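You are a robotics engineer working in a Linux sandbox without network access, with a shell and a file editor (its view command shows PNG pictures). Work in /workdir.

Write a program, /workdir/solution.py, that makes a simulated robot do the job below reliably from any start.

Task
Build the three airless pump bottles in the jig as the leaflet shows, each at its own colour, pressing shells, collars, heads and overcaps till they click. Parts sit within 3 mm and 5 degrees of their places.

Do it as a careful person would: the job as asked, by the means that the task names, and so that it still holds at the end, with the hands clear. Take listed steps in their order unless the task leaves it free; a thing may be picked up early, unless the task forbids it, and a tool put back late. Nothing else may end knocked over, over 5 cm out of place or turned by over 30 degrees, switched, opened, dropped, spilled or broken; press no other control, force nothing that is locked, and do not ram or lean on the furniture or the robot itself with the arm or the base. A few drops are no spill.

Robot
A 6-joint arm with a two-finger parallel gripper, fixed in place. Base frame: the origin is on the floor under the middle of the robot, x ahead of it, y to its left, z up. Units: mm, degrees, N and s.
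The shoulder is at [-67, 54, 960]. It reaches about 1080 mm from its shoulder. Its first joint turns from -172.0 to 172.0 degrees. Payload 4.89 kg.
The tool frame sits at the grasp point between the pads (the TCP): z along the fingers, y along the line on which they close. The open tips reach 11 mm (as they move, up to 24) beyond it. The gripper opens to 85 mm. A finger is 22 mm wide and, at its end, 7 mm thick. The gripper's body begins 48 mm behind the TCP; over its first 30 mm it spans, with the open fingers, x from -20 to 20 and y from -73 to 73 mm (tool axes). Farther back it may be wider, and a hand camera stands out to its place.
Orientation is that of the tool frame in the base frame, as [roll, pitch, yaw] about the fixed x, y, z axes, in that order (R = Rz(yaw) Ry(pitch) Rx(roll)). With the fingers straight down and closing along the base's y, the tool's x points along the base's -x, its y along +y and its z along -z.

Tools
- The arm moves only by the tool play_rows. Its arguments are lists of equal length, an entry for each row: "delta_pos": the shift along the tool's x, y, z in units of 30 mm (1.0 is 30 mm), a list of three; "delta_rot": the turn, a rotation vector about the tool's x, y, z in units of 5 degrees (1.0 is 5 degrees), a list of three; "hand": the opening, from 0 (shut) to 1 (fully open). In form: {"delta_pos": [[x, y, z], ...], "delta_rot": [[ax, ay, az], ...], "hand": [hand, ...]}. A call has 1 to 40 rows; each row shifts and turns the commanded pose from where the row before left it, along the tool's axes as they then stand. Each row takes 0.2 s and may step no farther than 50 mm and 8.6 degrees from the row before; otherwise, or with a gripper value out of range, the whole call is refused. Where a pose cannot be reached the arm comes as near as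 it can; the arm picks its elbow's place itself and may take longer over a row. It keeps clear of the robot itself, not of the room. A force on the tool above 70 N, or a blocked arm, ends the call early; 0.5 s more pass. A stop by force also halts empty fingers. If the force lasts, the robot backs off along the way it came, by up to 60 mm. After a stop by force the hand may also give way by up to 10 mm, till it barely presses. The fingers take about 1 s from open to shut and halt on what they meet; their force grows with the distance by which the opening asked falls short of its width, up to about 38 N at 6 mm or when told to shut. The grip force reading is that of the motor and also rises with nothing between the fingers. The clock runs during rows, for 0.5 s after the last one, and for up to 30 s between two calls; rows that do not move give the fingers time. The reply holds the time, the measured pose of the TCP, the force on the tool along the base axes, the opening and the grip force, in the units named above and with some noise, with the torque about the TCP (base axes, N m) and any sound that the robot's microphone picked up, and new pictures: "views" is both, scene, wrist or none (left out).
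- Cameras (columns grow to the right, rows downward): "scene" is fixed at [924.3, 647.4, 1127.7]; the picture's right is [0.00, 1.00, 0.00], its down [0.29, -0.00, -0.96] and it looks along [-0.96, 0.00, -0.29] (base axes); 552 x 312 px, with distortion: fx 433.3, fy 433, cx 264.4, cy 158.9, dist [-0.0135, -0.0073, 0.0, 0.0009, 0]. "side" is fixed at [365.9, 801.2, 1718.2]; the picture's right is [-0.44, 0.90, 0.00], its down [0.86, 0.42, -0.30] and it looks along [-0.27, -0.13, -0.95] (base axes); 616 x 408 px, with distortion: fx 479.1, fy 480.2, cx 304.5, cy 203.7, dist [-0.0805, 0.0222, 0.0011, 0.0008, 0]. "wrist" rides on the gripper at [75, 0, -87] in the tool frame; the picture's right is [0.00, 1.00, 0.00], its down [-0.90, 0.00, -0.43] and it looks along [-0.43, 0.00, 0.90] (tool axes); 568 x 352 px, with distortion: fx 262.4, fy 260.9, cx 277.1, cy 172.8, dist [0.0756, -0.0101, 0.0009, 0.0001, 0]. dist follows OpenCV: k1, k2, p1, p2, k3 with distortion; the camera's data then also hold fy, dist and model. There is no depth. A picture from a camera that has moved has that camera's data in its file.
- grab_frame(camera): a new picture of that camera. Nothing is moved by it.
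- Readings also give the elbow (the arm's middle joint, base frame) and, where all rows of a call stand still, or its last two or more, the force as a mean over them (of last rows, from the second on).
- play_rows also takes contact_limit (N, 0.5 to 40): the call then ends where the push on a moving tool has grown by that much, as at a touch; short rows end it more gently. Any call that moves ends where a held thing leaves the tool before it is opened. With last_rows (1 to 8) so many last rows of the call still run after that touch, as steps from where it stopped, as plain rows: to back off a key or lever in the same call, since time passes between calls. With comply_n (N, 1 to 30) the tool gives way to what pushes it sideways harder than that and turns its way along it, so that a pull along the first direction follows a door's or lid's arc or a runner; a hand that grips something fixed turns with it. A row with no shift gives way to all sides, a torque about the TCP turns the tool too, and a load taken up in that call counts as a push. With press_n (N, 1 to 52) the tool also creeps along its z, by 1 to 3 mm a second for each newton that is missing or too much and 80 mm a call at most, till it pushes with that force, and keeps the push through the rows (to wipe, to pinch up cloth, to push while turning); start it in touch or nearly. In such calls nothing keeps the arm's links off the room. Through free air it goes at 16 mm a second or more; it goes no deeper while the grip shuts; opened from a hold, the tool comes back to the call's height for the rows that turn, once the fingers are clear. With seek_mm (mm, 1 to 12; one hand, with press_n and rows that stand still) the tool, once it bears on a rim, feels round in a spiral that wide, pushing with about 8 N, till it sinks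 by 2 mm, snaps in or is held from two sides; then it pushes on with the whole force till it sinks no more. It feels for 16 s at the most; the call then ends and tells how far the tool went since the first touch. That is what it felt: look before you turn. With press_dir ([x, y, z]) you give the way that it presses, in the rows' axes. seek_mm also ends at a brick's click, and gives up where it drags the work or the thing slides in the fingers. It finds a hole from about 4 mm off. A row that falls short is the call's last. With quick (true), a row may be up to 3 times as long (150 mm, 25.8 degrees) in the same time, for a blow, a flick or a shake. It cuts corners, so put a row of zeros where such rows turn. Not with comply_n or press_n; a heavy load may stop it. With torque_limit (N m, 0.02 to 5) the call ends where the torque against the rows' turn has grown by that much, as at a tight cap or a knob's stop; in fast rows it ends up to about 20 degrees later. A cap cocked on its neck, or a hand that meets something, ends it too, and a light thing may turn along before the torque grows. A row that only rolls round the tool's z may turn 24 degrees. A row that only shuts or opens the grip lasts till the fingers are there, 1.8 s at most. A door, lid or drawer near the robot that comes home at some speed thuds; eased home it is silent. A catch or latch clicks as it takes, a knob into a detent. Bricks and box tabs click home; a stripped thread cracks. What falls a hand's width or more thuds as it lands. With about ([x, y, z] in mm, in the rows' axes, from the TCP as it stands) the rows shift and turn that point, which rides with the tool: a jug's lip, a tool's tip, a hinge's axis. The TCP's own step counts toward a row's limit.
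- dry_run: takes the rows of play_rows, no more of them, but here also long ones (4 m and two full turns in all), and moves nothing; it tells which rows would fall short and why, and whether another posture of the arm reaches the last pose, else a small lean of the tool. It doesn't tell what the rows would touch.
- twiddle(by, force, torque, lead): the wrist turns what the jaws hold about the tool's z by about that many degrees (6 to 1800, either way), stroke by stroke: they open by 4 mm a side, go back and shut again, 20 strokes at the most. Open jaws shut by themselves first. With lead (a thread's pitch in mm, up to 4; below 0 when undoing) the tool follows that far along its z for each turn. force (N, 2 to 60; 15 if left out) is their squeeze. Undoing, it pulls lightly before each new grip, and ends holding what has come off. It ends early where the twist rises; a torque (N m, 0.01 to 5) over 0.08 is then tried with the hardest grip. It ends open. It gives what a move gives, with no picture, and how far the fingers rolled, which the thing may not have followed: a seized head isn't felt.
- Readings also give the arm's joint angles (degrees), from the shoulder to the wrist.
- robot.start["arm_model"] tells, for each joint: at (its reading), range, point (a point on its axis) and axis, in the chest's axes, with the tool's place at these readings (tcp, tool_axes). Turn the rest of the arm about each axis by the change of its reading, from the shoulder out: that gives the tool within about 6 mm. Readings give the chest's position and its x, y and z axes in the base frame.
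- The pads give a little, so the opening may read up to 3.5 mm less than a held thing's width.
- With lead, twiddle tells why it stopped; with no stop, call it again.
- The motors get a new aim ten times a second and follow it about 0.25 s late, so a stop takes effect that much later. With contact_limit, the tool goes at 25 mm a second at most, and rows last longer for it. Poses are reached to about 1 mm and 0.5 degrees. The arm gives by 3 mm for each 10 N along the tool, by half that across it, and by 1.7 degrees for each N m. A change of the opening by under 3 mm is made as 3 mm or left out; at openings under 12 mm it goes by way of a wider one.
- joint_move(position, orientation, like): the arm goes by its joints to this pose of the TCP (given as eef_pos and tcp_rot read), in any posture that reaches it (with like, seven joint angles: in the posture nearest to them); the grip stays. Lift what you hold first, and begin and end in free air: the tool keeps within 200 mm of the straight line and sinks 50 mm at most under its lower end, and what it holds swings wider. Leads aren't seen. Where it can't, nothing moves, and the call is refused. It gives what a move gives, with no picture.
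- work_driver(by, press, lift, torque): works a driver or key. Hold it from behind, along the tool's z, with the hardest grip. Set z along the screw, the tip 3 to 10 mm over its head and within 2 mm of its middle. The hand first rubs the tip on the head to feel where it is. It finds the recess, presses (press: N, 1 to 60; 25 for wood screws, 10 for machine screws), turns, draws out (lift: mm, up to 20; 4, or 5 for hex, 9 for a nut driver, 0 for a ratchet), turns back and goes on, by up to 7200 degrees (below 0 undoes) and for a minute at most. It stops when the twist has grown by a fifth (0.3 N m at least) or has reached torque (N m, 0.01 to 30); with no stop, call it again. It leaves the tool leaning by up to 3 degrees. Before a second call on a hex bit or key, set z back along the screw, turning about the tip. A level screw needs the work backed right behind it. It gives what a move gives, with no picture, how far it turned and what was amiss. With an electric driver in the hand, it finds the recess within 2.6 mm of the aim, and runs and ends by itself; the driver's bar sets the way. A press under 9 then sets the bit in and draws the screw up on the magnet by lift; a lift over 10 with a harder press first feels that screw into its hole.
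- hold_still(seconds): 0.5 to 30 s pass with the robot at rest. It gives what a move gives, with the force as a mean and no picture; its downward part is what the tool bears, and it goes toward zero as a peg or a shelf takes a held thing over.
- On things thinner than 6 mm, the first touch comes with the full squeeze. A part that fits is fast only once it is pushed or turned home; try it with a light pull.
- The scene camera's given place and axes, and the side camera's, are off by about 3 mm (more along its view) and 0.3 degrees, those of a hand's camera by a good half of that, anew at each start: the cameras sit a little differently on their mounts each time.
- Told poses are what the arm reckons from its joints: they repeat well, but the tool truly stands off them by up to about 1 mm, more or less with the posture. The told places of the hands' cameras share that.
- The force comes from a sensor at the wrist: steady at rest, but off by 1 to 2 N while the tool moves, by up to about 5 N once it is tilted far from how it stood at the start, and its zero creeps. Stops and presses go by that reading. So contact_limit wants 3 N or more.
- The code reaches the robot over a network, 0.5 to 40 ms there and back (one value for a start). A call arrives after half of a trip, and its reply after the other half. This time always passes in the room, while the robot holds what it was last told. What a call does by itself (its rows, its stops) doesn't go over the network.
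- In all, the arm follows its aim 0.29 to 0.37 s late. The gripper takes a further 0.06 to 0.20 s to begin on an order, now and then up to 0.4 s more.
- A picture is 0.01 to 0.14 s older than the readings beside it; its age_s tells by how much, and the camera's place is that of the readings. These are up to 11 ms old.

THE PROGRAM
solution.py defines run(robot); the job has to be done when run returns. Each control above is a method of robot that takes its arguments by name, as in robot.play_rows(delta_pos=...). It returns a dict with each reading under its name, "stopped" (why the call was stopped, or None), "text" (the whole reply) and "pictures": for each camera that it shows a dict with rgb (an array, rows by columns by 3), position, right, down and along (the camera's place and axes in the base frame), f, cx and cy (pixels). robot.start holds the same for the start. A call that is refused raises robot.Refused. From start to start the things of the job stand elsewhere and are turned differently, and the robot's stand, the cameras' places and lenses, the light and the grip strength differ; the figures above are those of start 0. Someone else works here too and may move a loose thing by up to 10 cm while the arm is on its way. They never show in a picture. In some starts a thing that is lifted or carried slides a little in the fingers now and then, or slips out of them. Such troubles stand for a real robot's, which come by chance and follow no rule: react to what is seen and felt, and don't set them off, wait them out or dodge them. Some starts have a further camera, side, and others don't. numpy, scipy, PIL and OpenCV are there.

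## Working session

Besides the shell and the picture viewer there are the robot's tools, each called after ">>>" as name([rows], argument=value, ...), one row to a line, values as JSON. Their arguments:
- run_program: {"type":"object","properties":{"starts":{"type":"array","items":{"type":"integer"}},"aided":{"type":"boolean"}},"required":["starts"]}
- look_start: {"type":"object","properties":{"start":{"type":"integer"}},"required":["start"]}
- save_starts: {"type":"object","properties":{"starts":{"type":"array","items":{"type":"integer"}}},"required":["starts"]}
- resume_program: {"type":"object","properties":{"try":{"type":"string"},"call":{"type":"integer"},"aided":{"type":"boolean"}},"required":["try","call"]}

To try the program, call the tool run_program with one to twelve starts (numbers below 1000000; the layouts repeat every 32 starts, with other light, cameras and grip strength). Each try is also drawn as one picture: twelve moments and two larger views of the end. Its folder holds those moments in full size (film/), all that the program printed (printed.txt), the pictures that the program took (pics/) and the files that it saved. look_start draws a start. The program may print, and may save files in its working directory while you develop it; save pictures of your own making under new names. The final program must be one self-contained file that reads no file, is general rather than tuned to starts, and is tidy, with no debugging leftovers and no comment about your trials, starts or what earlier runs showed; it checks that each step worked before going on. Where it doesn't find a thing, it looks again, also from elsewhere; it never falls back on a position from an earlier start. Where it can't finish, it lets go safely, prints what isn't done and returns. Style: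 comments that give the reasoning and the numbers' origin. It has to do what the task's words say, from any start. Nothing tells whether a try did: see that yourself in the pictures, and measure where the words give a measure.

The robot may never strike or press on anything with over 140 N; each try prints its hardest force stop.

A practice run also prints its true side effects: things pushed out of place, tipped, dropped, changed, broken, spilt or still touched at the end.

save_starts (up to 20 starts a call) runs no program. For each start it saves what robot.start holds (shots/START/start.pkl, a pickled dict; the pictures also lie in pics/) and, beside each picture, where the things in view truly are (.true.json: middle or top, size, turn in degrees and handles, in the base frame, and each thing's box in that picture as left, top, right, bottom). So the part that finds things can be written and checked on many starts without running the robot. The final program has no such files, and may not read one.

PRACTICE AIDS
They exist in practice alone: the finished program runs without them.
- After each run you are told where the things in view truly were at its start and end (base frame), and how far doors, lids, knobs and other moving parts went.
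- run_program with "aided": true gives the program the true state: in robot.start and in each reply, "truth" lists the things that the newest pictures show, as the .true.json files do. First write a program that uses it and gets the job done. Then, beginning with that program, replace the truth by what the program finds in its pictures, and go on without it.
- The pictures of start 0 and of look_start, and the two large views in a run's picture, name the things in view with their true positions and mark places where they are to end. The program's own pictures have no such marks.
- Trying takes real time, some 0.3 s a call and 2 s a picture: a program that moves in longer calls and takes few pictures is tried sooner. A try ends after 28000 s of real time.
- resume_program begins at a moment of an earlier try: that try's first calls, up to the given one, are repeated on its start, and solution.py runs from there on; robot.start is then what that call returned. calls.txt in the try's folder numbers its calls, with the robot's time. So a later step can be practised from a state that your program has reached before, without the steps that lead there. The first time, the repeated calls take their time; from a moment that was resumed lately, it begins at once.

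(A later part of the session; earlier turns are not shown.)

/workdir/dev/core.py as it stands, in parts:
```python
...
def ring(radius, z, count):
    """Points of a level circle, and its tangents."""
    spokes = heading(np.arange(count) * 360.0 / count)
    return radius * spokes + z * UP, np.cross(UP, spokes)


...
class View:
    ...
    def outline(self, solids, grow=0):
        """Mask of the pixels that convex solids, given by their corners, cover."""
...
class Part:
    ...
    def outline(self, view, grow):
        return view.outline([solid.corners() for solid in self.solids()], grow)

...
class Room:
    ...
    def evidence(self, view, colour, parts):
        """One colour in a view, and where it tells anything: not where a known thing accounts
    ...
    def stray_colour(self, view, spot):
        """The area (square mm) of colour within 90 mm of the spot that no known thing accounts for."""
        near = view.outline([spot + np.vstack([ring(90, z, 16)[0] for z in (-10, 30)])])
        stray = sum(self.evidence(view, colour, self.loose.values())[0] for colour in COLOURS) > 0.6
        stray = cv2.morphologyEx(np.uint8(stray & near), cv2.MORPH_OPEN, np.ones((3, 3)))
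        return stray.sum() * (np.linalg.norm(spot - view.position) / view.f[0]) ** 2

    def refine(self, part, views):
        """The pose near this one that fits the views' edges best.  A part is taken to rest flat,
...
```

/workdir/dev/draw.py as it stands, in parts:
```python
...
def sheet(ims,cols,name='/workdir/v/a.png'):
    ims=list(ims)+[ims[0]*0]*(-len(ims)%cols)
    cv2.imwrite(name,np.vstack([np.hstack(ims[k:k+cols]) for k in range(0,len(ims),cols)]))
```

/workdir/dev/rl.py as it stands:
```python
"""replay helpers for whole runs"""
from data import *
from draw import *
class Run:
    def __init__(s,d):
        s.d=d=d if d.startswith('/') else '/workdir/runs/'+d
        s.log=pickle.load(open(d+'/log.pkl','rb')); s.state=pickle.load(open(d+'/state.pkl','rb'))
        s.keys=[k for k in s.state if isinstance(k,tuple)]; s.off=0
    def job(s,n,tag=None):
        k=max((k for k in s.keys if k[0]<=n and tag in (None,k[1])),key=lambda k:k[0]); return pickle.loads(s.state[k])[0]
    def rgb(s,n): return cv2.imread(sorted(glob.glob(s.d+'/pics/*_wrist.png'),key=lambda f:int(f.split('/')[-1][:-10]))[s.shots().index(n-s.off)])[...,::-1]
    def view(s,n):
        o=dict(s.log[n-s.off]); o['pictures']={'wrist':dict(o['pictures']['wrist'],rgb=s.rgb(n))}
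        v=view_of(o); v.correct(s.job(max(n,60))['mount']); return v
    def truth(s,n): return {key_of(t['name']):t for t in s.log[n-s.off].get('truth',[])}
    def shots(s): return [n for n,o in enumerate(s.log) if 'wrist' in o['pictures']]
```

>>> run_program(starts=[0,43,57,59], aided=true)

```text
start 0: the program ran to its end; ended at 1674 s after 929 calls; force stops 0; side effects: none; picture: runs/015_start0/film.png
truly, at the start (base frame, mm): pink bottle foot middle [141.0, 661.0, 759.0], turned 45.0 degrees; short refill middle [13.0, 905.0, 776.0], turned -28.0 degrees; teal bottle foot middle [194.0, 715.0, 759.0], turned 45.0 degrees; medium refill middle [-14.0, 856.0, 782.0], turned -10.0 degrees; purple bottle foot middle [131.0, 582.0, 759.0], turned 14.0 degrees; long refill middle [-191.0, 567.0, 792.0], turned -139.0 degrees; pink outer shell middle [-150.0, 604.0, 766.0], turned 99.0 degrees; pink pump collar middle [249.0, 745.0, 767.0], turned -136.0 degrees; pink pump head middle [141.0, 783.0, 756.0], turned 161.0 degrees; pink overcap middle [-52.0, 531.0, 763.0], turned -98.0 degrees; teal outer shell middle [-39.0, 673.0, 766.0], turned 132.0 degrees; teal pump collar middle [60.0, 689.0, 767.0], turned -9.0 degrees; teal pump head middle [112.0, 720.0, 756.0], turned 71.0 degrees; teal overcap middle [255.0, 906.0, 763.0], turned 172.0 degrees; purple outer shell middle [-110.0, 709.0, 766.0], turned 49.0 degrees; purple pump collar middle [194.0, 822.0, 767.0], turned 45.0 degrees
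truly, at the end (base frame, mm): pink bottle foot middle [-19.0, 762.0, 771.0], turned 62.0 degrees; short refill middle [-19.0, 763.0, 810.0], turned -70.0 degrees; teal bottle foot middle [38.0, 818.0, 771.0], turned 75.0 degrees; medium refill middle [39.0, 818.0, 816.0], turned -10.0 degrees; purple bottle foot middle [94.0, 876.0, 771.0], turned -32.0 degrees; long refill middle [-191.0, 567.0, 792.0], turned -139.0 degrees; pink outer shell middle [-19.0, 762.0, 802.0], turned -115.0 degrees; pink pump collar middle [-19.0, 762.0, 839.0], turned -101.0 degrees; pink pump head middle [-19.0, 762.0, 860.0], turned 45.0 degrees; pink overcap middle [-19.0, 762.0, 858.0], turned -83.0 degrees; teal outer shell middle [38.0, 818.0, 808.0], turned -25.0 degrees; teal pump collar middle [38.0, 818.0, 852.0], turned 20.0 degrees; teal pump head middle [112.0, 720.0, 756.0], turned 71.0 degrees; teal overcap middle [255.0, 906.0, 763.0], turned 172.0 degrees; purple outer shell middle [94.0, 876.0, 818.0], turned -39.0 degrees; purple pump collar middle [194.0, 822.0, 767.0], turned 45.0 degrees
59 125s something has moved near the pink foot
286 460s stopped in row 2: the held thing left the tool; the commanded pose is now the measured one
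309 517s something has moved near the purple shell
332 574s something has moved near the purple shell
365 665s something has moved near the purple shell
388 718s something has moved near the purple shell
412 777s something has moved near the purple shell
435 834s something has moved near the purple shell
458 892s something has moved near the purple shell
646 1147s something has moved near the teal collar
669 1196s something has moved near the teal collar
691 1247s the teal collar is not where it was
713 1294s something has moved near the teal collar
734 1340s something has moved near the teal collar
755 1387s something has moved near the teal collar
776 1432s something has moved near the teal collar
797 1479s something has moved near the teal collar
Not done: the teal bottle lacks its collar and what follows (something has moved near the teal collar); the purple bottle lacks its shell and what follows (something has moved near the purple shell)

start 43: the program ran to its end; ended at 1406 s after 871 calls; force stops 0; side effects: none; picture: runs/015_start43/film.png
truly, at the start (base frame, mm): pink bottle foot middle [592.0, -364.0, 759.0], turned 175.0 degrees; short refill middle [681.0, -612.0, 776.0], turned -137.0 degrees; teal bottle foot middle [568.0, -443.0, 759.0], turned -90.0 degrees; medium refill middle [825.0, -460.0, 782.0], turned 69.0 degrees; purple bottle foot middle [531.0, -277.0, 759.0], turned 81.0 degrees; long refill middle [908.0, -72.0, 754.0], turned 93.0 degrees; pink outer shell middle [716.0, -103.0, 766.0], turned 92.0 degrees; pink pump collar middle [568.0, -519.0, 767.0], turned -90.0 degrees; pink pump head middle [629.0, -465.0, 756.0], turned 8.0 degrees; pink overcap middle [606.0, -224.0, 763.0], turned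 -170.0 degrees; teal outer shell middle [739.0, -220.0, 766.0], turned 97.0 degrees; teal pump collar middle [644.0, -291.0, 767.0], turned -90.0 degrees; teal pump head middle [678.0, -371.0, 756.0], turned 125.0 degrees; teal overcap middle [626.0, -619.0, 763.0], turned -17.0 degrees; purple outer shell middle [796.0, -215.0, 790.0], turned -90.0 degrees; purple pump collar middle [644.0, -519.0, 767.0], turned -90.0 degrees
truly, at the end (base frame, mm): pink bottle foot middle [753.0, -326.0, 771.0], turned 169.0 degrees; short refill middle [753.0, -326.0, 810.0], turned -156.0 degrees; teal bottle foot middle [753.0, -405.0, 771.0], turned -87.0 degrees; medium refill middle [753.0, -406.0, 816.0], turned 24.0 degrees; purple bottle foot middle [753.0, -485.0, 771.0], turned 64.0 degrees; long refill middle [908.0, -72.0, 754.0], turned 93.0 degrees; pink outer shell middle [753.0, -326.0, 802.0], turned -172.0 degrees; pink pump collar middle [753.0, -326.0, 839.0], turned -93.0 degrees; pink pump head middle [753.0, -326.0, 860.0], turned -89.0 degrees; pink overcap middle [753.0, -326.0, 858.0], turned 160.0 degrees; teal outer shell middle [753.0, -405.0, 808.0], turned -121.0 degrees; teal pump collar middle [753.0, -405.0, 851.0], turned -75.0 degrees; teal pump head middle [753.0, -405.0, 872.0], turned -90.0 degrees; teal overcap middle [753.0, -405.0, 870.0], turned -17.0 degrees; purple outer shell middle [753.0, -485.0, 818.0], turned -150.0 degrees; purple pump collar middle [590.0, -502.0, 767.0], turned -84.0 degrees
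381 526s something has moved near the purple refill
406 590s something has moved near the purple refill
430 654s something has moved near the purple refill
454 717s something has moved near the purple refill
479 782s something has moved near the purple refill
503 845s something has moved near the purple refill
528 911s something has moved near the purple refill
552 974s something has moved near the purple refill
656 1116s something has moved near the pink head
Not done: the purple bottle lacks its refill and what follows (something has moved near the purple refill)

start 57: the program ran to its end; ended at 1004 s after 405 calls; force stops 0; side effects: none; picture: runs/015_start57/film.png
truly, at the start (base frame, mm): pink bottle foot middle [534.0, 539.0, 759.0], turned 37.0 degrees; short refill middle [723.0, 650.0, 776.0], turned 159.0 degrees; teal bottle foot middle [612.0, 539.0, 759.0], turned 114.0 degrees; medium refill middle [757.0, 700.0, 782.0], turned -53.0 degrees; purple bottle foot middle [370.0, 451.0, 756.0], turned 112.0 degrees; long refill middle [244.0, 844.0, 753.0], turned 0.0 degrees; pink outer shell middle [289.0, 670.0, 774.0], turned 0.0 degrees; pink pump collar middle [669.0, 518.0, 767.0], turned 0.0 degrees; pink pump head middle [569.0, 627.0, 756.0], turned 107.0 degrees; pink overcap middle [364.0, 552.0, 763.0], turned 63.0 degrees; teal outer shell middle [365.0, 670.0, 780.0], turned 0.0 degrees; teal pump collar middle [467.0, 574.0, 767.0], turned 130.0 degrees; teal pump head middle [522.0, 620.0, 756.0], turned -73.0 degrees; teal overcap middle [756.0, 570.0, 763.0], turned 114.0 degrees; purple outer shell middle [365.0, 746.0, 790.0], turned 0.0 degrees; purple pump collar middle [669.0, 594.0, 767.0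], turned 0.0 degrees
truly, at the end (base frame, mm): pink bottle foot middle [534.0, 539.0, 759.0], turned 37.0 degrees; short refill middle [723.0, 650.0, 776.0], turned 159.0 degrees; teal bottle foot middle [612.0, 539.0, 759.0], turned 114.0 degrees; medium refill middle [757.0, 700.0, 782.0], turned -53.0 degrees; purple bottle foot middle [635.0, 701.0, 771.0], turned -144.0 degrees; long refill middle [244.0, 844.0, 753.0], turned 0.0 degrees; pink outer shell middle [289.0, 670.0, 774.0], turned 0.0 degrees; pink pump collar middle [195.0, 721.0, 767.0], turned 29.0 degrees; pink pump head middle [569.0, 627.0, 756.0], turned 107.0 degrees; pink overcap middle [364.0, 552.0, 763.0], turned 63.0 degrees; teal outer shell middle [365.0, 670.0, 780.0], turned 0.0 degrees; teal pump collar middle [454.0, 582.0, 767.0], turned 115.0 degrees; teal pump head middle [522.0, 620.0, 756.0], turned -73.0 degrees; teal overcap middle [756.0, 570.0, 763.0], turned 114.0 degrees; purple outer shell middle [365.0, 746.0, 790.0], turned 0.0 degrees; purple pump collar middle [674.0, 581.0, 767.0], turned -74.0 degrees
251 617s the purple shell is not where it was
272 670s the purple shell is not where it was
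296 729s the purple shell is not where it was
317 783s the purple shell is not where it was
338 837s the purple shell is not where it was
360 892s the purple shell is not where it was
381 946s the purple shell is not where it was
402 999s the purple shell is not where it was
Not done: the pink bottle lacks its foot and what follows (too many tries); the teal bottle lacks its foot and what follows (too many tries); the purple bottle lacks its shell and what follows (the purple shell is not where it was)

start 59: the program ran to its end; ended at 1647 s after 1021 calls; force stops 0; side effects: none; picture: runs/015_start59/film.png
truly, at the start (base frame, mm): pink bottle foot middle [141.0, 661.0, 759.0], turned 45.0 degrees; short refill middle [190.0, 887.0, 776.0], turned 132.0 degrees; teal bottle foot middle [187.0, 729.0, 759.0], turned 10.0 degrees; medium refill middle [-5.0, 859.0, 782.0], turned -116.0 degrees; purple bottle foot middle [208.0, 638.0, 757.0], turned 93.0 degrees; long refill middle [-254.0, 716.0, 784.0], turned -90.0 degrees; pink outer shell middle [-140.0, 616.0, 766.0], turned -76.0 degrees; pink pump collar middle [268.0, 757.0, 767.0], turned -124.0 degrees; pink pump head middle [141.0, 769.0, 756.0], turned 45.0 degrees; pink overcap middle [7.0, 595.0, 763.0], turned -174.0 degrees; teal outer shell middle [-108.0, 664.0, 766.0], turned 44.0 degrees; teal pump collar middle [33.0, 661.0, 767.0], turned 45.0 degrees; teal pump head middle [83.0, 732.0, 756.0], turned -156.0 degrees; teal overcap middle [280.0, 873.0, 763.0], turned 161.0 degrees; purple outer shell middle [-128.0, 715.0, 790.0], turned 45.0 degrees; purple pump collar middle [155.0, 822.0, 767.0], turned -27.0 degrees
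truly, at the end (base frame, mm): pink bottle foot middle [-20.0, 762.0, 771.0], turned 53.0 degrees; short refill middle [-20.0, 763.0, 810.0], turned 114.0 degrees; teal bottle foot middle [38.0, 819.0, 771.0], turned 40.0 degrees; medium refill middle [37.0, 819.0, 816.0], turned -116.0 degrees; purple bottle foot middle [93.0, 875.0, 771.0], turned 23.0 degrees; long refill middle [93.0, 874.0, 892.0], turned -90.0 degrees; pink outer shell middle [-20.0, 762.0, 802.0], turned -2.0 degrees; pink pump collar middle [-20.0, 762.0, 839.0], turned -153.0 degrees; pink pump head middle [-20.0, 762.0, 860.0], turned 45.0 degrees; pink overcap middle [-20.0, 762.0, 858.0], turned 155.0 degrees; teal outer shell middle [38.0, 819.0, 808.0], turned -11.0 degrees; teal pump collar middle [38.0, 819.0, 851.0], turned 44.0 degrees; teal pump head middle [38.0, 819.0, 872.0], turned 45.0 degrees; teal overcap middle [38.0, 819.0, 870.0], turned 176.0 degrees; purple outer shell middle [94.0, 875.0, 818.0], turned 15.0 degrees; purple pump collar middle [155.0, 823.0, 767.0], turned -27.0 degrees
59 119s something has moved near the pink foot
120 231s something has moved near the purple foot
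158 311s something has moved near the purple foot
182 373s something has moved near the purple foot
215 446s the purple foot has slid too far in the fingers
538 867s no clear way
559 914s no clear way
580 960s no clear way
601 1007s no clear way
622 1053s no clear way
643 1100s the purple refill is not where it was
664 1147s no clear way
686 1194s no clear way
717 1256s the fingers missed the pink collar
Not done: the purple bottle lacks its refill and what follows (no clear way)
```

```bash
cd /workdir && ls runs | tail -5 && cut -c1-210 runs/015_start0/trace.txt | grep -v "push\|gripped" | head -110
```

```text
014_start0
015_start0
015_start43
015_start57
015_start59
  32   82.1 felt 767.7 seen 768.9
  32   82.1 table [ 36.9 817.3 767.8] 45.0 [ 0.3  0.7  1.4 -0.  -0.2 -0.1] 18 match [0.62, 0.62, 0.63]
  32   82.1 == advance foot ['pink', 'teal', 'purple']
  34   90.8   confirm pink foot m 0.86 moved [-0.2 -0.2  0.1] tilt 0 stray 0 err [-0.7 -0.7  0.1] dtilt 0.0 
  34   90.8   grip lean 0 cost 0.0/0.0 open 52 [ 0.   0.  31.1]
  36   97.1   confirm pink foot m 0.82 moved [-0.   0.   0.2] tilt 0 stray 0 err [-0.7 -0.7  0.3] dtilt 0.1 
  46  110.8   held shift [-0.1  0.4  0.1] turn 0.1 m 0.65 err [ 0.4 -1.1 -0.2] dtilt 0.3
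  59  124.8 TROUBLE something has moved near the pink foot
  78  160.4 survey 18 [('pink shell', 0.64), ('teal shell', 0.62), ('purple shell', 0.61)]
  78  160.4 == advance foot ['teal', 'purple', 'pink']
  80  179.8   confirm teal foot m 0.77 moved [ 0.1 -0.1  0. ] tilt 0 stray 0 err [-0.  -0.7  0.1] dtilt 0.0 
  80  179.8   grip lean 0 cost 0.0/0.0 open 52 [ 0.   0.  31.1]
  82  186.2   confirm teal foot m 0.73 moved [-0.1 -0.1 -0.1] tilt 0 stray 0 err [-0.1 -0.8  0. ] dtilt 0.1 
  91  199.2   held shift [-0.6  0.6  0.2] turn 0.1 m 0.65 err [-0.9 -0.9  0.3] dtilt 0.1
 104  213.2   confirm teal foot m 0.59 moved [ 0.8 -0.   0.2] tilt 1 stray 0 err [-0.5 -1.1  0.1] dtilt 0.5 
 104  213.2   press teal foot
 117  227.4 == advance foot ['purple', 'pink']
 119  233.4   confirm purple foot m 0.71 moved [-0.1 -0.2  0.1] tilt 0 stray 0 err [-0.9 -0.8  0.1] dtilt 0.0 
 119  233.4   grip lean 0 cost 0.1/0.1 open 52 [ 0.   0.  31.1]
 121  239.4   confirm purple foot m 0.70 moved [-0.   0.1  0.4] tilt 0 stray 0 err [-0.9 -0.8  0.4] dtilt 0.0 
 131  253.8   held shift [0.1 0.9 0.3] turn 0.3 m 0.62 err [-0.3  0.5 -0. ] dtilt 0.3
 144  267.5   confirm purple foot m 0.45 moved [ 0.2 -0.3  0. ] tilt 0 stray 0 err [-0.4  0.1 -0. ] dtilt 0.4 
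 144  267.5   press purple foot
 155  279.9 == advance foot ['pink']
 157  283.0   confirm pink foot m 0.66 moved [-0.2  0.6  0.5] tilt 1 stray 0 err [-0.  -0.5  0.1] dtilt 0.8 
 157  283.0   press pink foot
 167  295.1 == advance shell ['pink', 'teal', 'purple']
 169  299.0   confirm pink shell m 0.72 moved [-0.3  0.3 -0. ] tilt 90 stray 0 err [-0.6 -0.7  0.2] dtilt -0.1 
 169  299.0   grip lean -45 cost 1.3/1.4 open 52 [20.5  0.  35.6]
 171  303.5   confirm pink shell m 0.72 moved [0.1 0.2 0.2] tilt 90 stray 0 err [-0.5 -0.5  0.5] dtilt -0.5 
 181  318.6   held shift [-0.2  0.7 -0.1] turn 1.2 m 0.68 err [0.5 0.2 0.5] dtilt 1.2
 181  318.6   bottle shift [ 0.1 -0.1  0. ] off pocket [-0.1  0.7  0. ] m 0.67
 192  329.4       ! heard: snap 
 197  335.4   confirm pink shell m 0.56 moved [-0.5 -0.1 -0.3] tilt 2 stray 19 err [-0.7 -0.1 -0.3] dtilt 1.5 
 197  335.4   press pink shell
 207  347.9 == advance shell ['teal', 'purple']
 209  352.4   confirm teal shell m 0.69 moved [-0.   0.3 -0.3] tilt 90 stray 0 err [-0.2 -0.1 -0.1] dtilt -0.1 
 209  352.4   grip lean -65 cost 1.3/2.8 open 52 [41.7  0.  38.6]
 211  358.4   confirm teal shell m 0.68 moved [-0.2  0.   0.2] tilt 90 stray 0 err [-0.4 -0.1  0.1] dtilt -0.2 
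 221  375.0   held shift [0.  0.3 0.4] turn 0.2 m 0.56 err [-0.2  0.1  0.3] dtilt 0.2
 221  375.0   bottle shift [ 0.1 -0.2  0. ] off pocket [0.8 0.4 0. ] m 0.61
 231  384.9       ! heard: snap 
 236  390.6   confirm teal shell m 0.66 moved [-0.2 -0.3  0.1] tilt 1 stray 16 err [-0.5 -0.3  0.2] dtilt 1.4 
 236  390.6   press teal shell
 249  407.3 == advance shell ['purple']
 251  411.6   confirm purple shell m 0.66 moved [ 0.1  0.2 -0.1] tilt 90 stray 0 err [-0.1 -0.7 -0.1] dtilt -0.1 
 251  411.6   grip lean -55 cost 0.9/2.0 open 52 [32.8  0.  38.1]
 253  416.7   confirm purple shell m 0.68 moved [-0.1  0.   0.2] tilt 90 stray 0 err [-0.2 -0.7  0.1] dtilt -0.2 
 260  430.3   held shift [-0.3  0.8  0.3] turn 0.4 m 0.60 err [-0.5 -0.6  0.1] dtilt -0.4
 260  430.3   bottle shift [-0.  -0.2  0. ] off pocket [ 0.1 -0.   0. ] m 0.57
 275  445.9   confirm purple shell m 0.69 moved [-0.1  0.5 -0.6] tilt 1 stray 0 err [-1.4  0.2  0.4] dtilt 1.3 
 275  445.9   press purple shell
 285  459.0       ! heard: snap 
 286  460.2       ! stopped in row 2: the held thing left the tool; the commanded pose is now the measured one
 286  460.2 TROUBLE stopped in row 2: the held thing left the tool; the commanded pose is now the measured one
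 305  496.4 survey 18 [('purple shell', 0.45)]
 305  496.4 == advance shell ['purple']
 307  511.8   confirm purple shell m 0.59 moved [ 0.7 -0.2 -3.2] tilt 0 stray 0 err [  0.6  -0.1 -15.4] dtilt 0.0 
 307  511.8   grip lean 0 cost 0.0/0.1 open 52 [ 0.   0.  76.1]
 309  517.2 TROUBLE something has moved near the purple shell
 328  553.6 survey 18 [('purple shell', 0.43)]
 328  553.6 == advance shell ['purple']
 330  569.0   confirm purple shell m 0.59 moved [ 0.8 -0.1 -3.4] tilt 0 stray 0 err [  0.7  -0.2 -15.4] dtilt 0.0 
 330  569.0   grip lean 0 cost 0.0/0.1 open 52 [ 0.   0.  76.1]
 332  574.4 TROUBLE something has moved near the purple shell
 361  639.8 survey 17 [('purple shell', 0.36)]
 361  639.8 == advance shell ['purple']
 363  659.1   confirm purple shell m 0.52 moved [ 0.4  0.5 -3.7] tilt 0 stray 0 err [  0.2   0.7 -15.4] dtilt 0.0 
 363  659.1   grip lean 0 cost 0.0/0.1 open 52 [ 0.   0.  76.1]
 365  664.6 TROUBLE something has moved near the purple shell
 384  700.2 survey 18 [('purple shell', 0.35)]
 384  700.2 == advance shell ['purple']
 386  714.4   confirm purple shell m 0.60 moved [ 1.1 -0.2 -3.5] tilt 0 stray 0 err [  0.8  -0.3 -15.3] dtilt 0.0 
 386  714.4   grip lean 0 cost 0.0/0.0 open 52 [ 0.   0.  69.1]
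 388  718.5 TROUBLE something has moved near the purple shell
 407  754.9 survey 18 [('purple shell', 0.41)]
 407  754.9 == advance shell ['purple']
 409  770.7   confirm purple shell m 0.59 moved [ 0.6 -0.6 -3.3] tilt 0 stray 0 err [  0.5  -0.4 -15.4] dtilt 0.0 
 409  770.7   grip lean 0 cost 0.0/0.1 open 52 [ 0.   0.  76.1]
 412  777.3 TROUBLE something has moved near the purple shell
 431  813.6 survey 18 [('purple shell', 0.42)]
 431  813.6 == advance shell ['purple']
 433  829.3   confirm purple shell m 0.57 moved [ 0.3  0.2 -2.6] tilt 0 stray 0 err [  0.5  -0.1 -15.4] dtilt 0.0 
 433  829.3   grip lean 0 cost 0.0/0.1 open 52 [ 0.   0.  76.1]
 435  834.5 TROUBLE something has moved near the purple shell
 454  871.0 survey 18 [('purple shell', 0.41)]
 454  871.0 == advance shell ['purple']
 456  886.1   confirm purple shell m 0.57 moved [ 0.7 -0.1 -3. ] tilt 0 stray 0 err [  0.6  -0.3 -15.3] dtilt 0.0 
 456  886.1   grip lean 0 cost 0.0/0.1 open 52 [ 0.   0.  76.1]
 458  891.6 TROUBLE something has moved near the purple shell
 477  928.2 survey 18 [('purple shell', 0.44)]
 477  928.2 == advance refill ['pink', 'teal']
 479  942.9   confirm pink refill m 0.74 moved [0.8 0.4 0.2] tilt 0 stray 0 err [-0.2 -0.2  0.1] dtilt 0.0 
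 479  942.9   grip lean 8 cost 0.1/0.1 open 43 [-4.3  0.  46.6]
 481  947.5   confirm pink refill m 0.76 moved [ 0.  -0.2  0.1] tilt 0 stray 0 err [-0.1 -0.4  0.2] dtilt 0.1 
 491  961.7   held shift [0.  0.  0.2] turn 0.1 m 0.61 err [-0.  -0.4  0. ] dtilt 0.3
 491  961.7   bottle shift [ 0.3 -0.3  0. ] off pocket [0.9 1.3 0. ] m 0.38
 508  979.3   confirm pink refill m 0.73 moved [-0.5 -1.8  0. ] tilt 1 stray 0 err [-0.2 -0.8 -0.2] dtilt -0.3 
 508  979.3   press pink refill
 527  998.4 == advance refill ['teal']
 529 1003.1   confirm teal refill m 0.73 moved [0.7 0.1 0.4] tilt 0 stray 0 err [-0.1 -0.8  0.1] dtilt 0.0 
 529 1003.1   grip lean 0 cost 0.0/0.0 open 43 [ 0.   0.  58.9]
 531 1008.0   confirm teal refill m 0.72 moved [-0.  -0.1  0.1] tilt 0 stray 0 err [-0.2 -0.9  0.3] dtilt 0.1 
 538 1018.9   held shift [ 0.   0.4 -0.1] turn 0.3 m 0.55 err [-0.  -0.6 -0.4] dtilt 0.1
 538 1018.9   bottle shift [ 0.5 -0.8  0. ] off pocket [0.9 0.4 0. ] m 0.59
 559 1039.9   confirm teal refill m 0.70 moved [-0.3 -0.1  0. ] tilt 0 stray 75 err [-0.2 -0.9 -0. ] dtilt 0.5 
 559 1039.9   press teal refill
 575 1056.0 == advance collar ['pink', 'teal']
 577 1060.3   confirm pink collar m 0.76 moved [ 0.5 -0.2  0.4] tilt 0 stray 47 err [ 0.3 -1.2  0. ] dtilt 0.0 
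 577 1060.3   grip lean 0 cost 0.0/0.0 open 52 [ 0.   0.  27.1]
```

```bash
cd /workdir && cat dev/draw.py dev/data.py dev/moves.py dev/par.sh
```

```text
from core import *
def crop(view,rgb,parts,others=(),size=None,out=300,bright=1.0):
    c=view.project(parts[0].middle); d=np.linalg.norm(parts[0].middle-view.position)
    size=size or max(parts[0].shape.length+22,58)*view.f[0]/d*1.1; s=out/size
    M=np.array([[s,0,out/2-c[0]*s],[0,s,out/2-c[1]*s]])
    im=cv2.warpAffine(np.ascontiguousarray(rgb[...,::-1]),M,(out,out),flags=cv2.INTER_CUBIC)
    im=(255*(im/255.)**(0.65)).astype(np.uint8)
    for p in parts:
        P,Tn=p.edges(view,list(others))
        if len(P)<3: continue
        uv,n,off,w=view.find_edges(P,Tn,1.5)
        for u,ok in zip(view.project(P)@M[:,:2].T+M[:,2],w*np.exp(-(off/.8)**2)): cv2.circle(im,(int(u[0]*16),int(u[1]*16)),14,(0,255,255) if ok>.4 else (0,0,255),-1,cv2.LINE_AA,4)
    cv2.putText(im,'%s %.2f'%(parts[0],parts[0].match),(3,12),0,.42,(255,255,255),1)
    return im
def sheet(ims,cols,name='/workdir/v/a.png'):
    ims=list(ims)+[ims[0]*0]*(-len(ims)%cols)
    cv2.imwrite(name,np.vstack([np.hstack(ims[k:k+cols]) for k in range(0,len(ims),cols)]))
import pickle,glob,numpy as np,os,sys
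from core import *
np.set_printoptions(precision=1,suppress=True,linewidth=200)
NAMES={'bottle foot':'foot','outer shell':'shell','pump collar':'collar','pump head':'head','overcap':'overcap'}
def key_of(n):
    if 'refill' in n: return ('refill',{'short':'pink','medium':'teal','long':'purple'}[n.split()[0]])
    c,r=n.split(' ',1); return (NAMES[r],c) if r in NAMES else None
def view_of(o):
    R=Rotation.from_euler('xyz',o['tcp_rot'],degrees=True).as_matrix()
    return View(o['pictures']['wrist'],(np.array(o['eef_pos']),R,o['width']))
def load(d):
    log=pickle.load(open(d+'/log.pkl','rb')); T={}
    for _,o in log:
        for t in o.get('truth',[]):
            k=key_of(t['name'])
            T[k or t['name']]=t
    views=[view_of(o) for _,o in log[1:]]
    c=d+'/jig.pkl'
    if os.path.exists(c): o,y,err=pickle.load(open(c,'rb')); jig=Jig(o,y)
    else:
        jig=locate_jig(views[:6]); j0=jig; jig,err,sh=fit_jig(jig,views); z=jig.origin[2]; e0=err; jig,err,sh=fit_jig(jig,views,768.); print(j0.origin,z,e0,err,round(sh,3)); pickle.dump((jig.origin,jig.yaw,err),open(c,'wb'))
    for v in views: v.correct(err)
    return log,views,jig,err,T
DIRS=sorted(glob.glob('/workdir/runs/013_*'))
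from rl import *
def moves(d):
    r=Run(d); last={}
    for n in r.shots():
        o=r.log[n]
        for k,t in r.truth(n).items():
            c=np.array(t['centre'])
            if k in last and np.linalg.norm(c-last[k][0])>1.8 and c[2]<800 and last[k][0][2]<800 and np.linalg.norm((c-o['eef_pos'])[:2])>0:
                print(k,'calls %d..%d'%(last[k][1],n),last[k][0],'->',c,'tilt',t['tilt'])
            if k: last[k]=(c,n) if k not in last or np.linalg.norm(c-last[k][0])>1.8 else (last[k][0],n)
if __name__=='__main__': moves(sys.argv[1])
export OMP_NUM_THREADS=1 OPENBLAS_NUM_THREADS=1; cd /workdir/dev
python3 $1 0 2 > /tmp/a.txt 2>&1 &  python3 $1 1 2 > /tmp/b.txt 2>&1; wait; cat /tmp/a.txt /tmp/b.txt
```

```bash
cd /workdir && ls -la --time-style=full-iso runs/015_start*/trace.txt runs/015_start*/film.png; ls runs/015_start0 runs/015_start0/pics | head -20; sed -n '/^ 27[0-9]\|^ 28[0-9]/p' runs/015_start0/trace.txt | cut -c1-260; sed -n '283,288p' runs/015_start0/calls.txt | cut -c1-300; cd dev; python3 -c "
from rl import *
r=Run('015_start0')
for n in range(276,288): o=r.log[n]; print(n,o['eef_pos'],o['width'],o['grasp_force'],o['ft_force'])
print(r.log[286]['text'][:600])
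"
```

```text
-rw-r--r-- 1 agent agent 1411590 1970-01-01 00:00:00.000000000 +0000 runs/015_start0/film.png
-rw-r--r-- 1 agent agent   14686 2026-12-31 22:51:56.733329414 +0000 runs/015_start0/trace.txt
-rw-r--r-- 1 agent agent 1246047 1970-01-01 00:00:00.000000000 +0000 runs/015_start43/film.png
-rw-r--r-- 1 agent agent   15779 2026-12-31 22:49:19.765586652 +0000 runs/015_start43/trace.txt
-rw-r--r-- 1 agent agent 1341109 1970-01-01 00:00:00.000000000 +0000 runs/015_start57/film.png
-rw-r--r-- 1 agent agent    6291 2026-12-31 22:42:57.027797044 +0000 runs/015_start57/trace.txt
-rw-r--r-- 1 agent agent 1307569 1970-01-01 00:00:00.000000000 +0000 runs/015_start59/film.png
-rw-r--r-- 1 agent agent   17743 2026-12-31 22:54:52.497490481 +0000 runs/015_start59/trace.txt
runs/015_start0:
calls.txt
film
film.png
log.pkl
pics
printed.txt
solution.py
state.pkl
trace.txt

runs/015_start0/pics:
000_scene.json
000_scene.png
000_side.json
000_side.png
000_wrist.json
000_wrist.png
002_wrist.json
002_wrist.png
 270  440.2     push 9.8:0 6.4:0 5.2:6 5.0:12 4.9:16 [-0.8 -0.6]
 275  445.9   confirm purple shell m 0.69 moved [-0.1  0.5 -0.6] tilt 1 stray 0 err [-1.4  0.2  0.4] dtilt 1.3 
 275  445.9   press purple shell
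 285  459.0       ! heard: snap 
 285  459.0     push 9.5:0 6.1:1 5.7:7 5.8:12 5.6:16 5.3:20 4.7:23 4.7:27* [-1.  -3.2]
 286  460.2       ! stopped in row 2: the held thing left the tool; the commanded pose is now the measured one
 286  460.2 TROUBLE stopped in row 2: the held thing left the tool; the commanded pose is now the measured one
283 457.2 s play_rows
284 458.1 s play_rows
285 459.0 s play_rows
286 460.2 s play_rows
287 461.7 s play_rows
288 465.2 s play_rows
276 [93.2, 875.3, 920.6] 23.8 0.1 [-0.1, -0.5, -0.3]
277 [93.1, 875.3, 890.7] 23.8 0.0 [-0.3, -0.5, -0.3]
278 [93.2, 875.2, 888.5] 23.8 0.0 [-0.1, -0.6, 0.0]
279 [93.3, 875.0, 885.1] 23.8 0.2 [-0.3, -0.3, 0.9]
280 [93.3, 875.0, 884.7] 23.8 0.3 [-0.2, -0.6, 7.1]
281 [93.2, 875.1, 884.8] 23.8 0.3 [-0.5, -0.7, 11.9]
282 [93.3, 875.3, 884.6] 24.1 1.3 [-0.4, -1.1, 15.5]
283 [93.5, 875.3, 884.3] 23.1 2.2 [-0.7, -2.5, 19.5]
284 [93.4, 875.6, 883.7] 24.1 4.0 [-0.8, -1.7, 22.5]
285 [93.1, 874.8, 883.7] 19.5 1.9 [-1.3, -3.7, 26.4]
286 [93.2, 874.5, 884.1] 22.8 0.3 [-0.2, -0.3, -0.1]
287 [93.0, 874.4, 924.2] 22.8 0.0 [-0.8, -0.2, -0.7]
time: 460.2
eef_pos: [93.2, 874.5, 884.1]
tcp_rot: [-180.0, -0.1, 0.2]
ft_force: [-0.2, -0.3, -0.1]
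ft_torque: [0.06, -0.03, 0.02]
width: 22.8
grasp_force: 0.3
joint angles: [79.1, 61.7, 0.0, 33.4, 95.2, 90.1, -101.1]
elbow: [124.1, 369.0, 1161.1]
joints allow a turn about the tool's z of: [270.0, -70.0]
chest position: [0.0, -0.0, 959.9]
chest axes: [[1.0, 0.0, 0.0], [0.0, 1.0, 0.0], [0.0, 0.0, 1.0]]
stopped in row 2: the held thing left the tool; the commanded pose is now the measured one
```

```bash
cd /workdir && cut -c1-190 runs/015_start0/trace.txt | grep -v "gripped" | sed -n '/^ 57[5-9]/,/^ 700/p' | head -40; cd dev; python3 moves.py 015_start0
```

```text
 575 1056.0 == advance collar ['pink', 'teal']
 577 1060.3   confirm pink collar m 0.76 moved [ 0.5 -0.2  0.4] tilt 0 stray 47 err [ 0.3 -1.2  0. ] dtilt 0.0 
 577 1060.3   grip lean 0 cost 0.0/0.0 open 52 [ 0.   0.  27.1]
 579 1064.9   confirm pink collar m 0.69 moved [-0.1 -0.   0.1] tilt 0 stray 0 err [ 0.3 -1.2  0.1] dtilt 0.0 
 588 1078.2   held shift [0.1 0.3 0.2] turn 0.3 m 0.56 err [ 0.6 -1.  -0.3] dtilt 0.4
 588 1078.2   bottle shift [0.1 1.3 0. ] off pocket [0.7 0.5 0. ] m 0.54
 599 1089.0     push 12.3:1 10.5:4 5.2:-0 4.0:7 3.8:12 3.7:18 [-0.7 -2.2]
 604 1094.9   confirm pink collar m 0.69 moved [-0.1  0.5  0.1] tilt 0 stray 0 err [ 0.  -0.8  0.2] dtilt 0.3 
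 604 1094.9   press pink collar
 614 1104.8       ! heard: snap 
 615 1105.7     push 9.3:0 6.5:3 6.3:9 6.0:14 5.6:18 4.6:22* 4.5:27 [-0.1 -0.9]
 617 1108.3 == advance collar ['teal']
 619 1112.4   confirm teal collar m 0.75 moved [ 0.4 -0.1  0.1] tilt 0 stray 0 err [-0.  -0.3 -0. ] dtilt 0.0 
 619 1112.4   grip lean 0 cost 0.0/0.1 open 52 [ 0.   0.  27.1]
 621 1117.1   confirm teal collar m 0.68 moved [-0.1 -0.1 -0.2] tilt 0 stray 0 err [-0.1 -0.4 -0.2] dtilt 0.0 
 630 1130.5   held shift [-0.1  0.2  0. ] turn 0.2 m 0.55 err [ 0.2 -0.9 -0.2] dtilt 0.4
 630 1130.5   bottle shift [-0.3  0.5  0. ] off pocket [0.7 0.1 0. ] m 0.58
 641 1141.4     push 11.0:0 10.6:5 5.2:1 4.3:8 3.6:12 3.4:17 [-1.3 -0.3]
 646 1147.3 TROUBLE something has moved near the teal collar
 667 1185.4 survey 18 [('purple shell', 0.43)]
 667 1185.4 == advance collar ['teal']
 669 1195.7 TROUBLE something has moved near the teal collar
 688 1231.2 survey 18 [('teal collar', 0.36), ('purple shell', 0.38)]
 688 1231.2 == advance collar ['teal']
 691 1247.0 TROUBLE the teal collar is not where it was
 711 1284.4 survey 18 [('purple shell', 0.43)]
 711 1284.4 == advance collar ['teal']
 713 1294.5 TROUBLE something has moved near the teal collar
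 732 1330.5 survey 18 [('purple shell', 0.42)]
 732 1330.5 == advance collar ['teal']
 734 1340.5 TROUBLE something has moved near the teal collar
 753 1376.2 survey 18 [('purple shell', 0.43)]
 753 1376.2 == advance collar ['teal']
 755 1386.7 TROUBLE something has moved near the teal collar
 774 1422.4 survey 18 [('purple shell', 0.4)]
 774 1422.4 == advance collar ['teal']
 776 1432.4 TROUBLE something has moved near the teal collar
 795 1468.3 survey 18 [('purple shell', 0.43)]
 795 1468.3 == advance collar ['teal']
 797 1478.8 TROUBLE something has moved near the teal collar
('shell', 'pink') calls 26..34 [-150.  604.  766.] -> [-144.  597.  766.] tilt 90
('shell', 'teal') calls 26..34 [-39. 673. 766.] -> [-29. 668. 766.] tilt 90
('foot', 'purple') calls 508..529 [ 94. 874. 771.] -> [ 94. 876. 771.] tilt 0
```

```bash
cd /workdir/dev; cat > t_stray.py <<'E'
from rl import *
ims=[]
for d,n,key in (('015_start0',59,('foot','pink')),('015_start43',381,('refill','purple')),('015_start43',656,('head','pink')),('015_start59',59,('foot','pink')),('015_start59',120,('foot','purple')),('015_start59',158,('foot','purple'))):
    r=Run(d); j=r.job(n,'confirm'); room=j['room']; v=r.view(n)
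    part=room.refine(room.loose[key],[v]); room.loose[key]=part
    spot=part.middle
    near = v.outline([spot + np.vstack([ring(90, z, 16)[0] for z in (-10, 30)])])
    stray = sum(room.evidence(v, colour, room.loose.values())[0] for colour in COLOURS) > 0.6
    stray = cv2.morphologyEx(np.uint8(stray & near), cv2.MORPH_OPEN, np.ones((3, 3)))
    im=np.ascontiguousarray(r.rgb(n)[...,::-1]); im[stray>0]=(0,255,255)
    for p in list(room.loose.values())+list(room.bottles.values()):
        cs,_=cv2.findContours(np.uint8(p.outline(v,0)),cv2.RETR_EXTERNAL,cv2.CHAIN_APPROX_NONE); cv2.drawContours(im,cs,-1,(0,255,0),1)
    cv2.putText(im,'%s %d %s %.0f'%(d,n,part,room.stray_colour(v,spot)),(3,14),0,.5,(0,0,255),1); ims.append(im)
sheet(ims,2)
E
python3 t_stray.py
```

```text
(no output)
```

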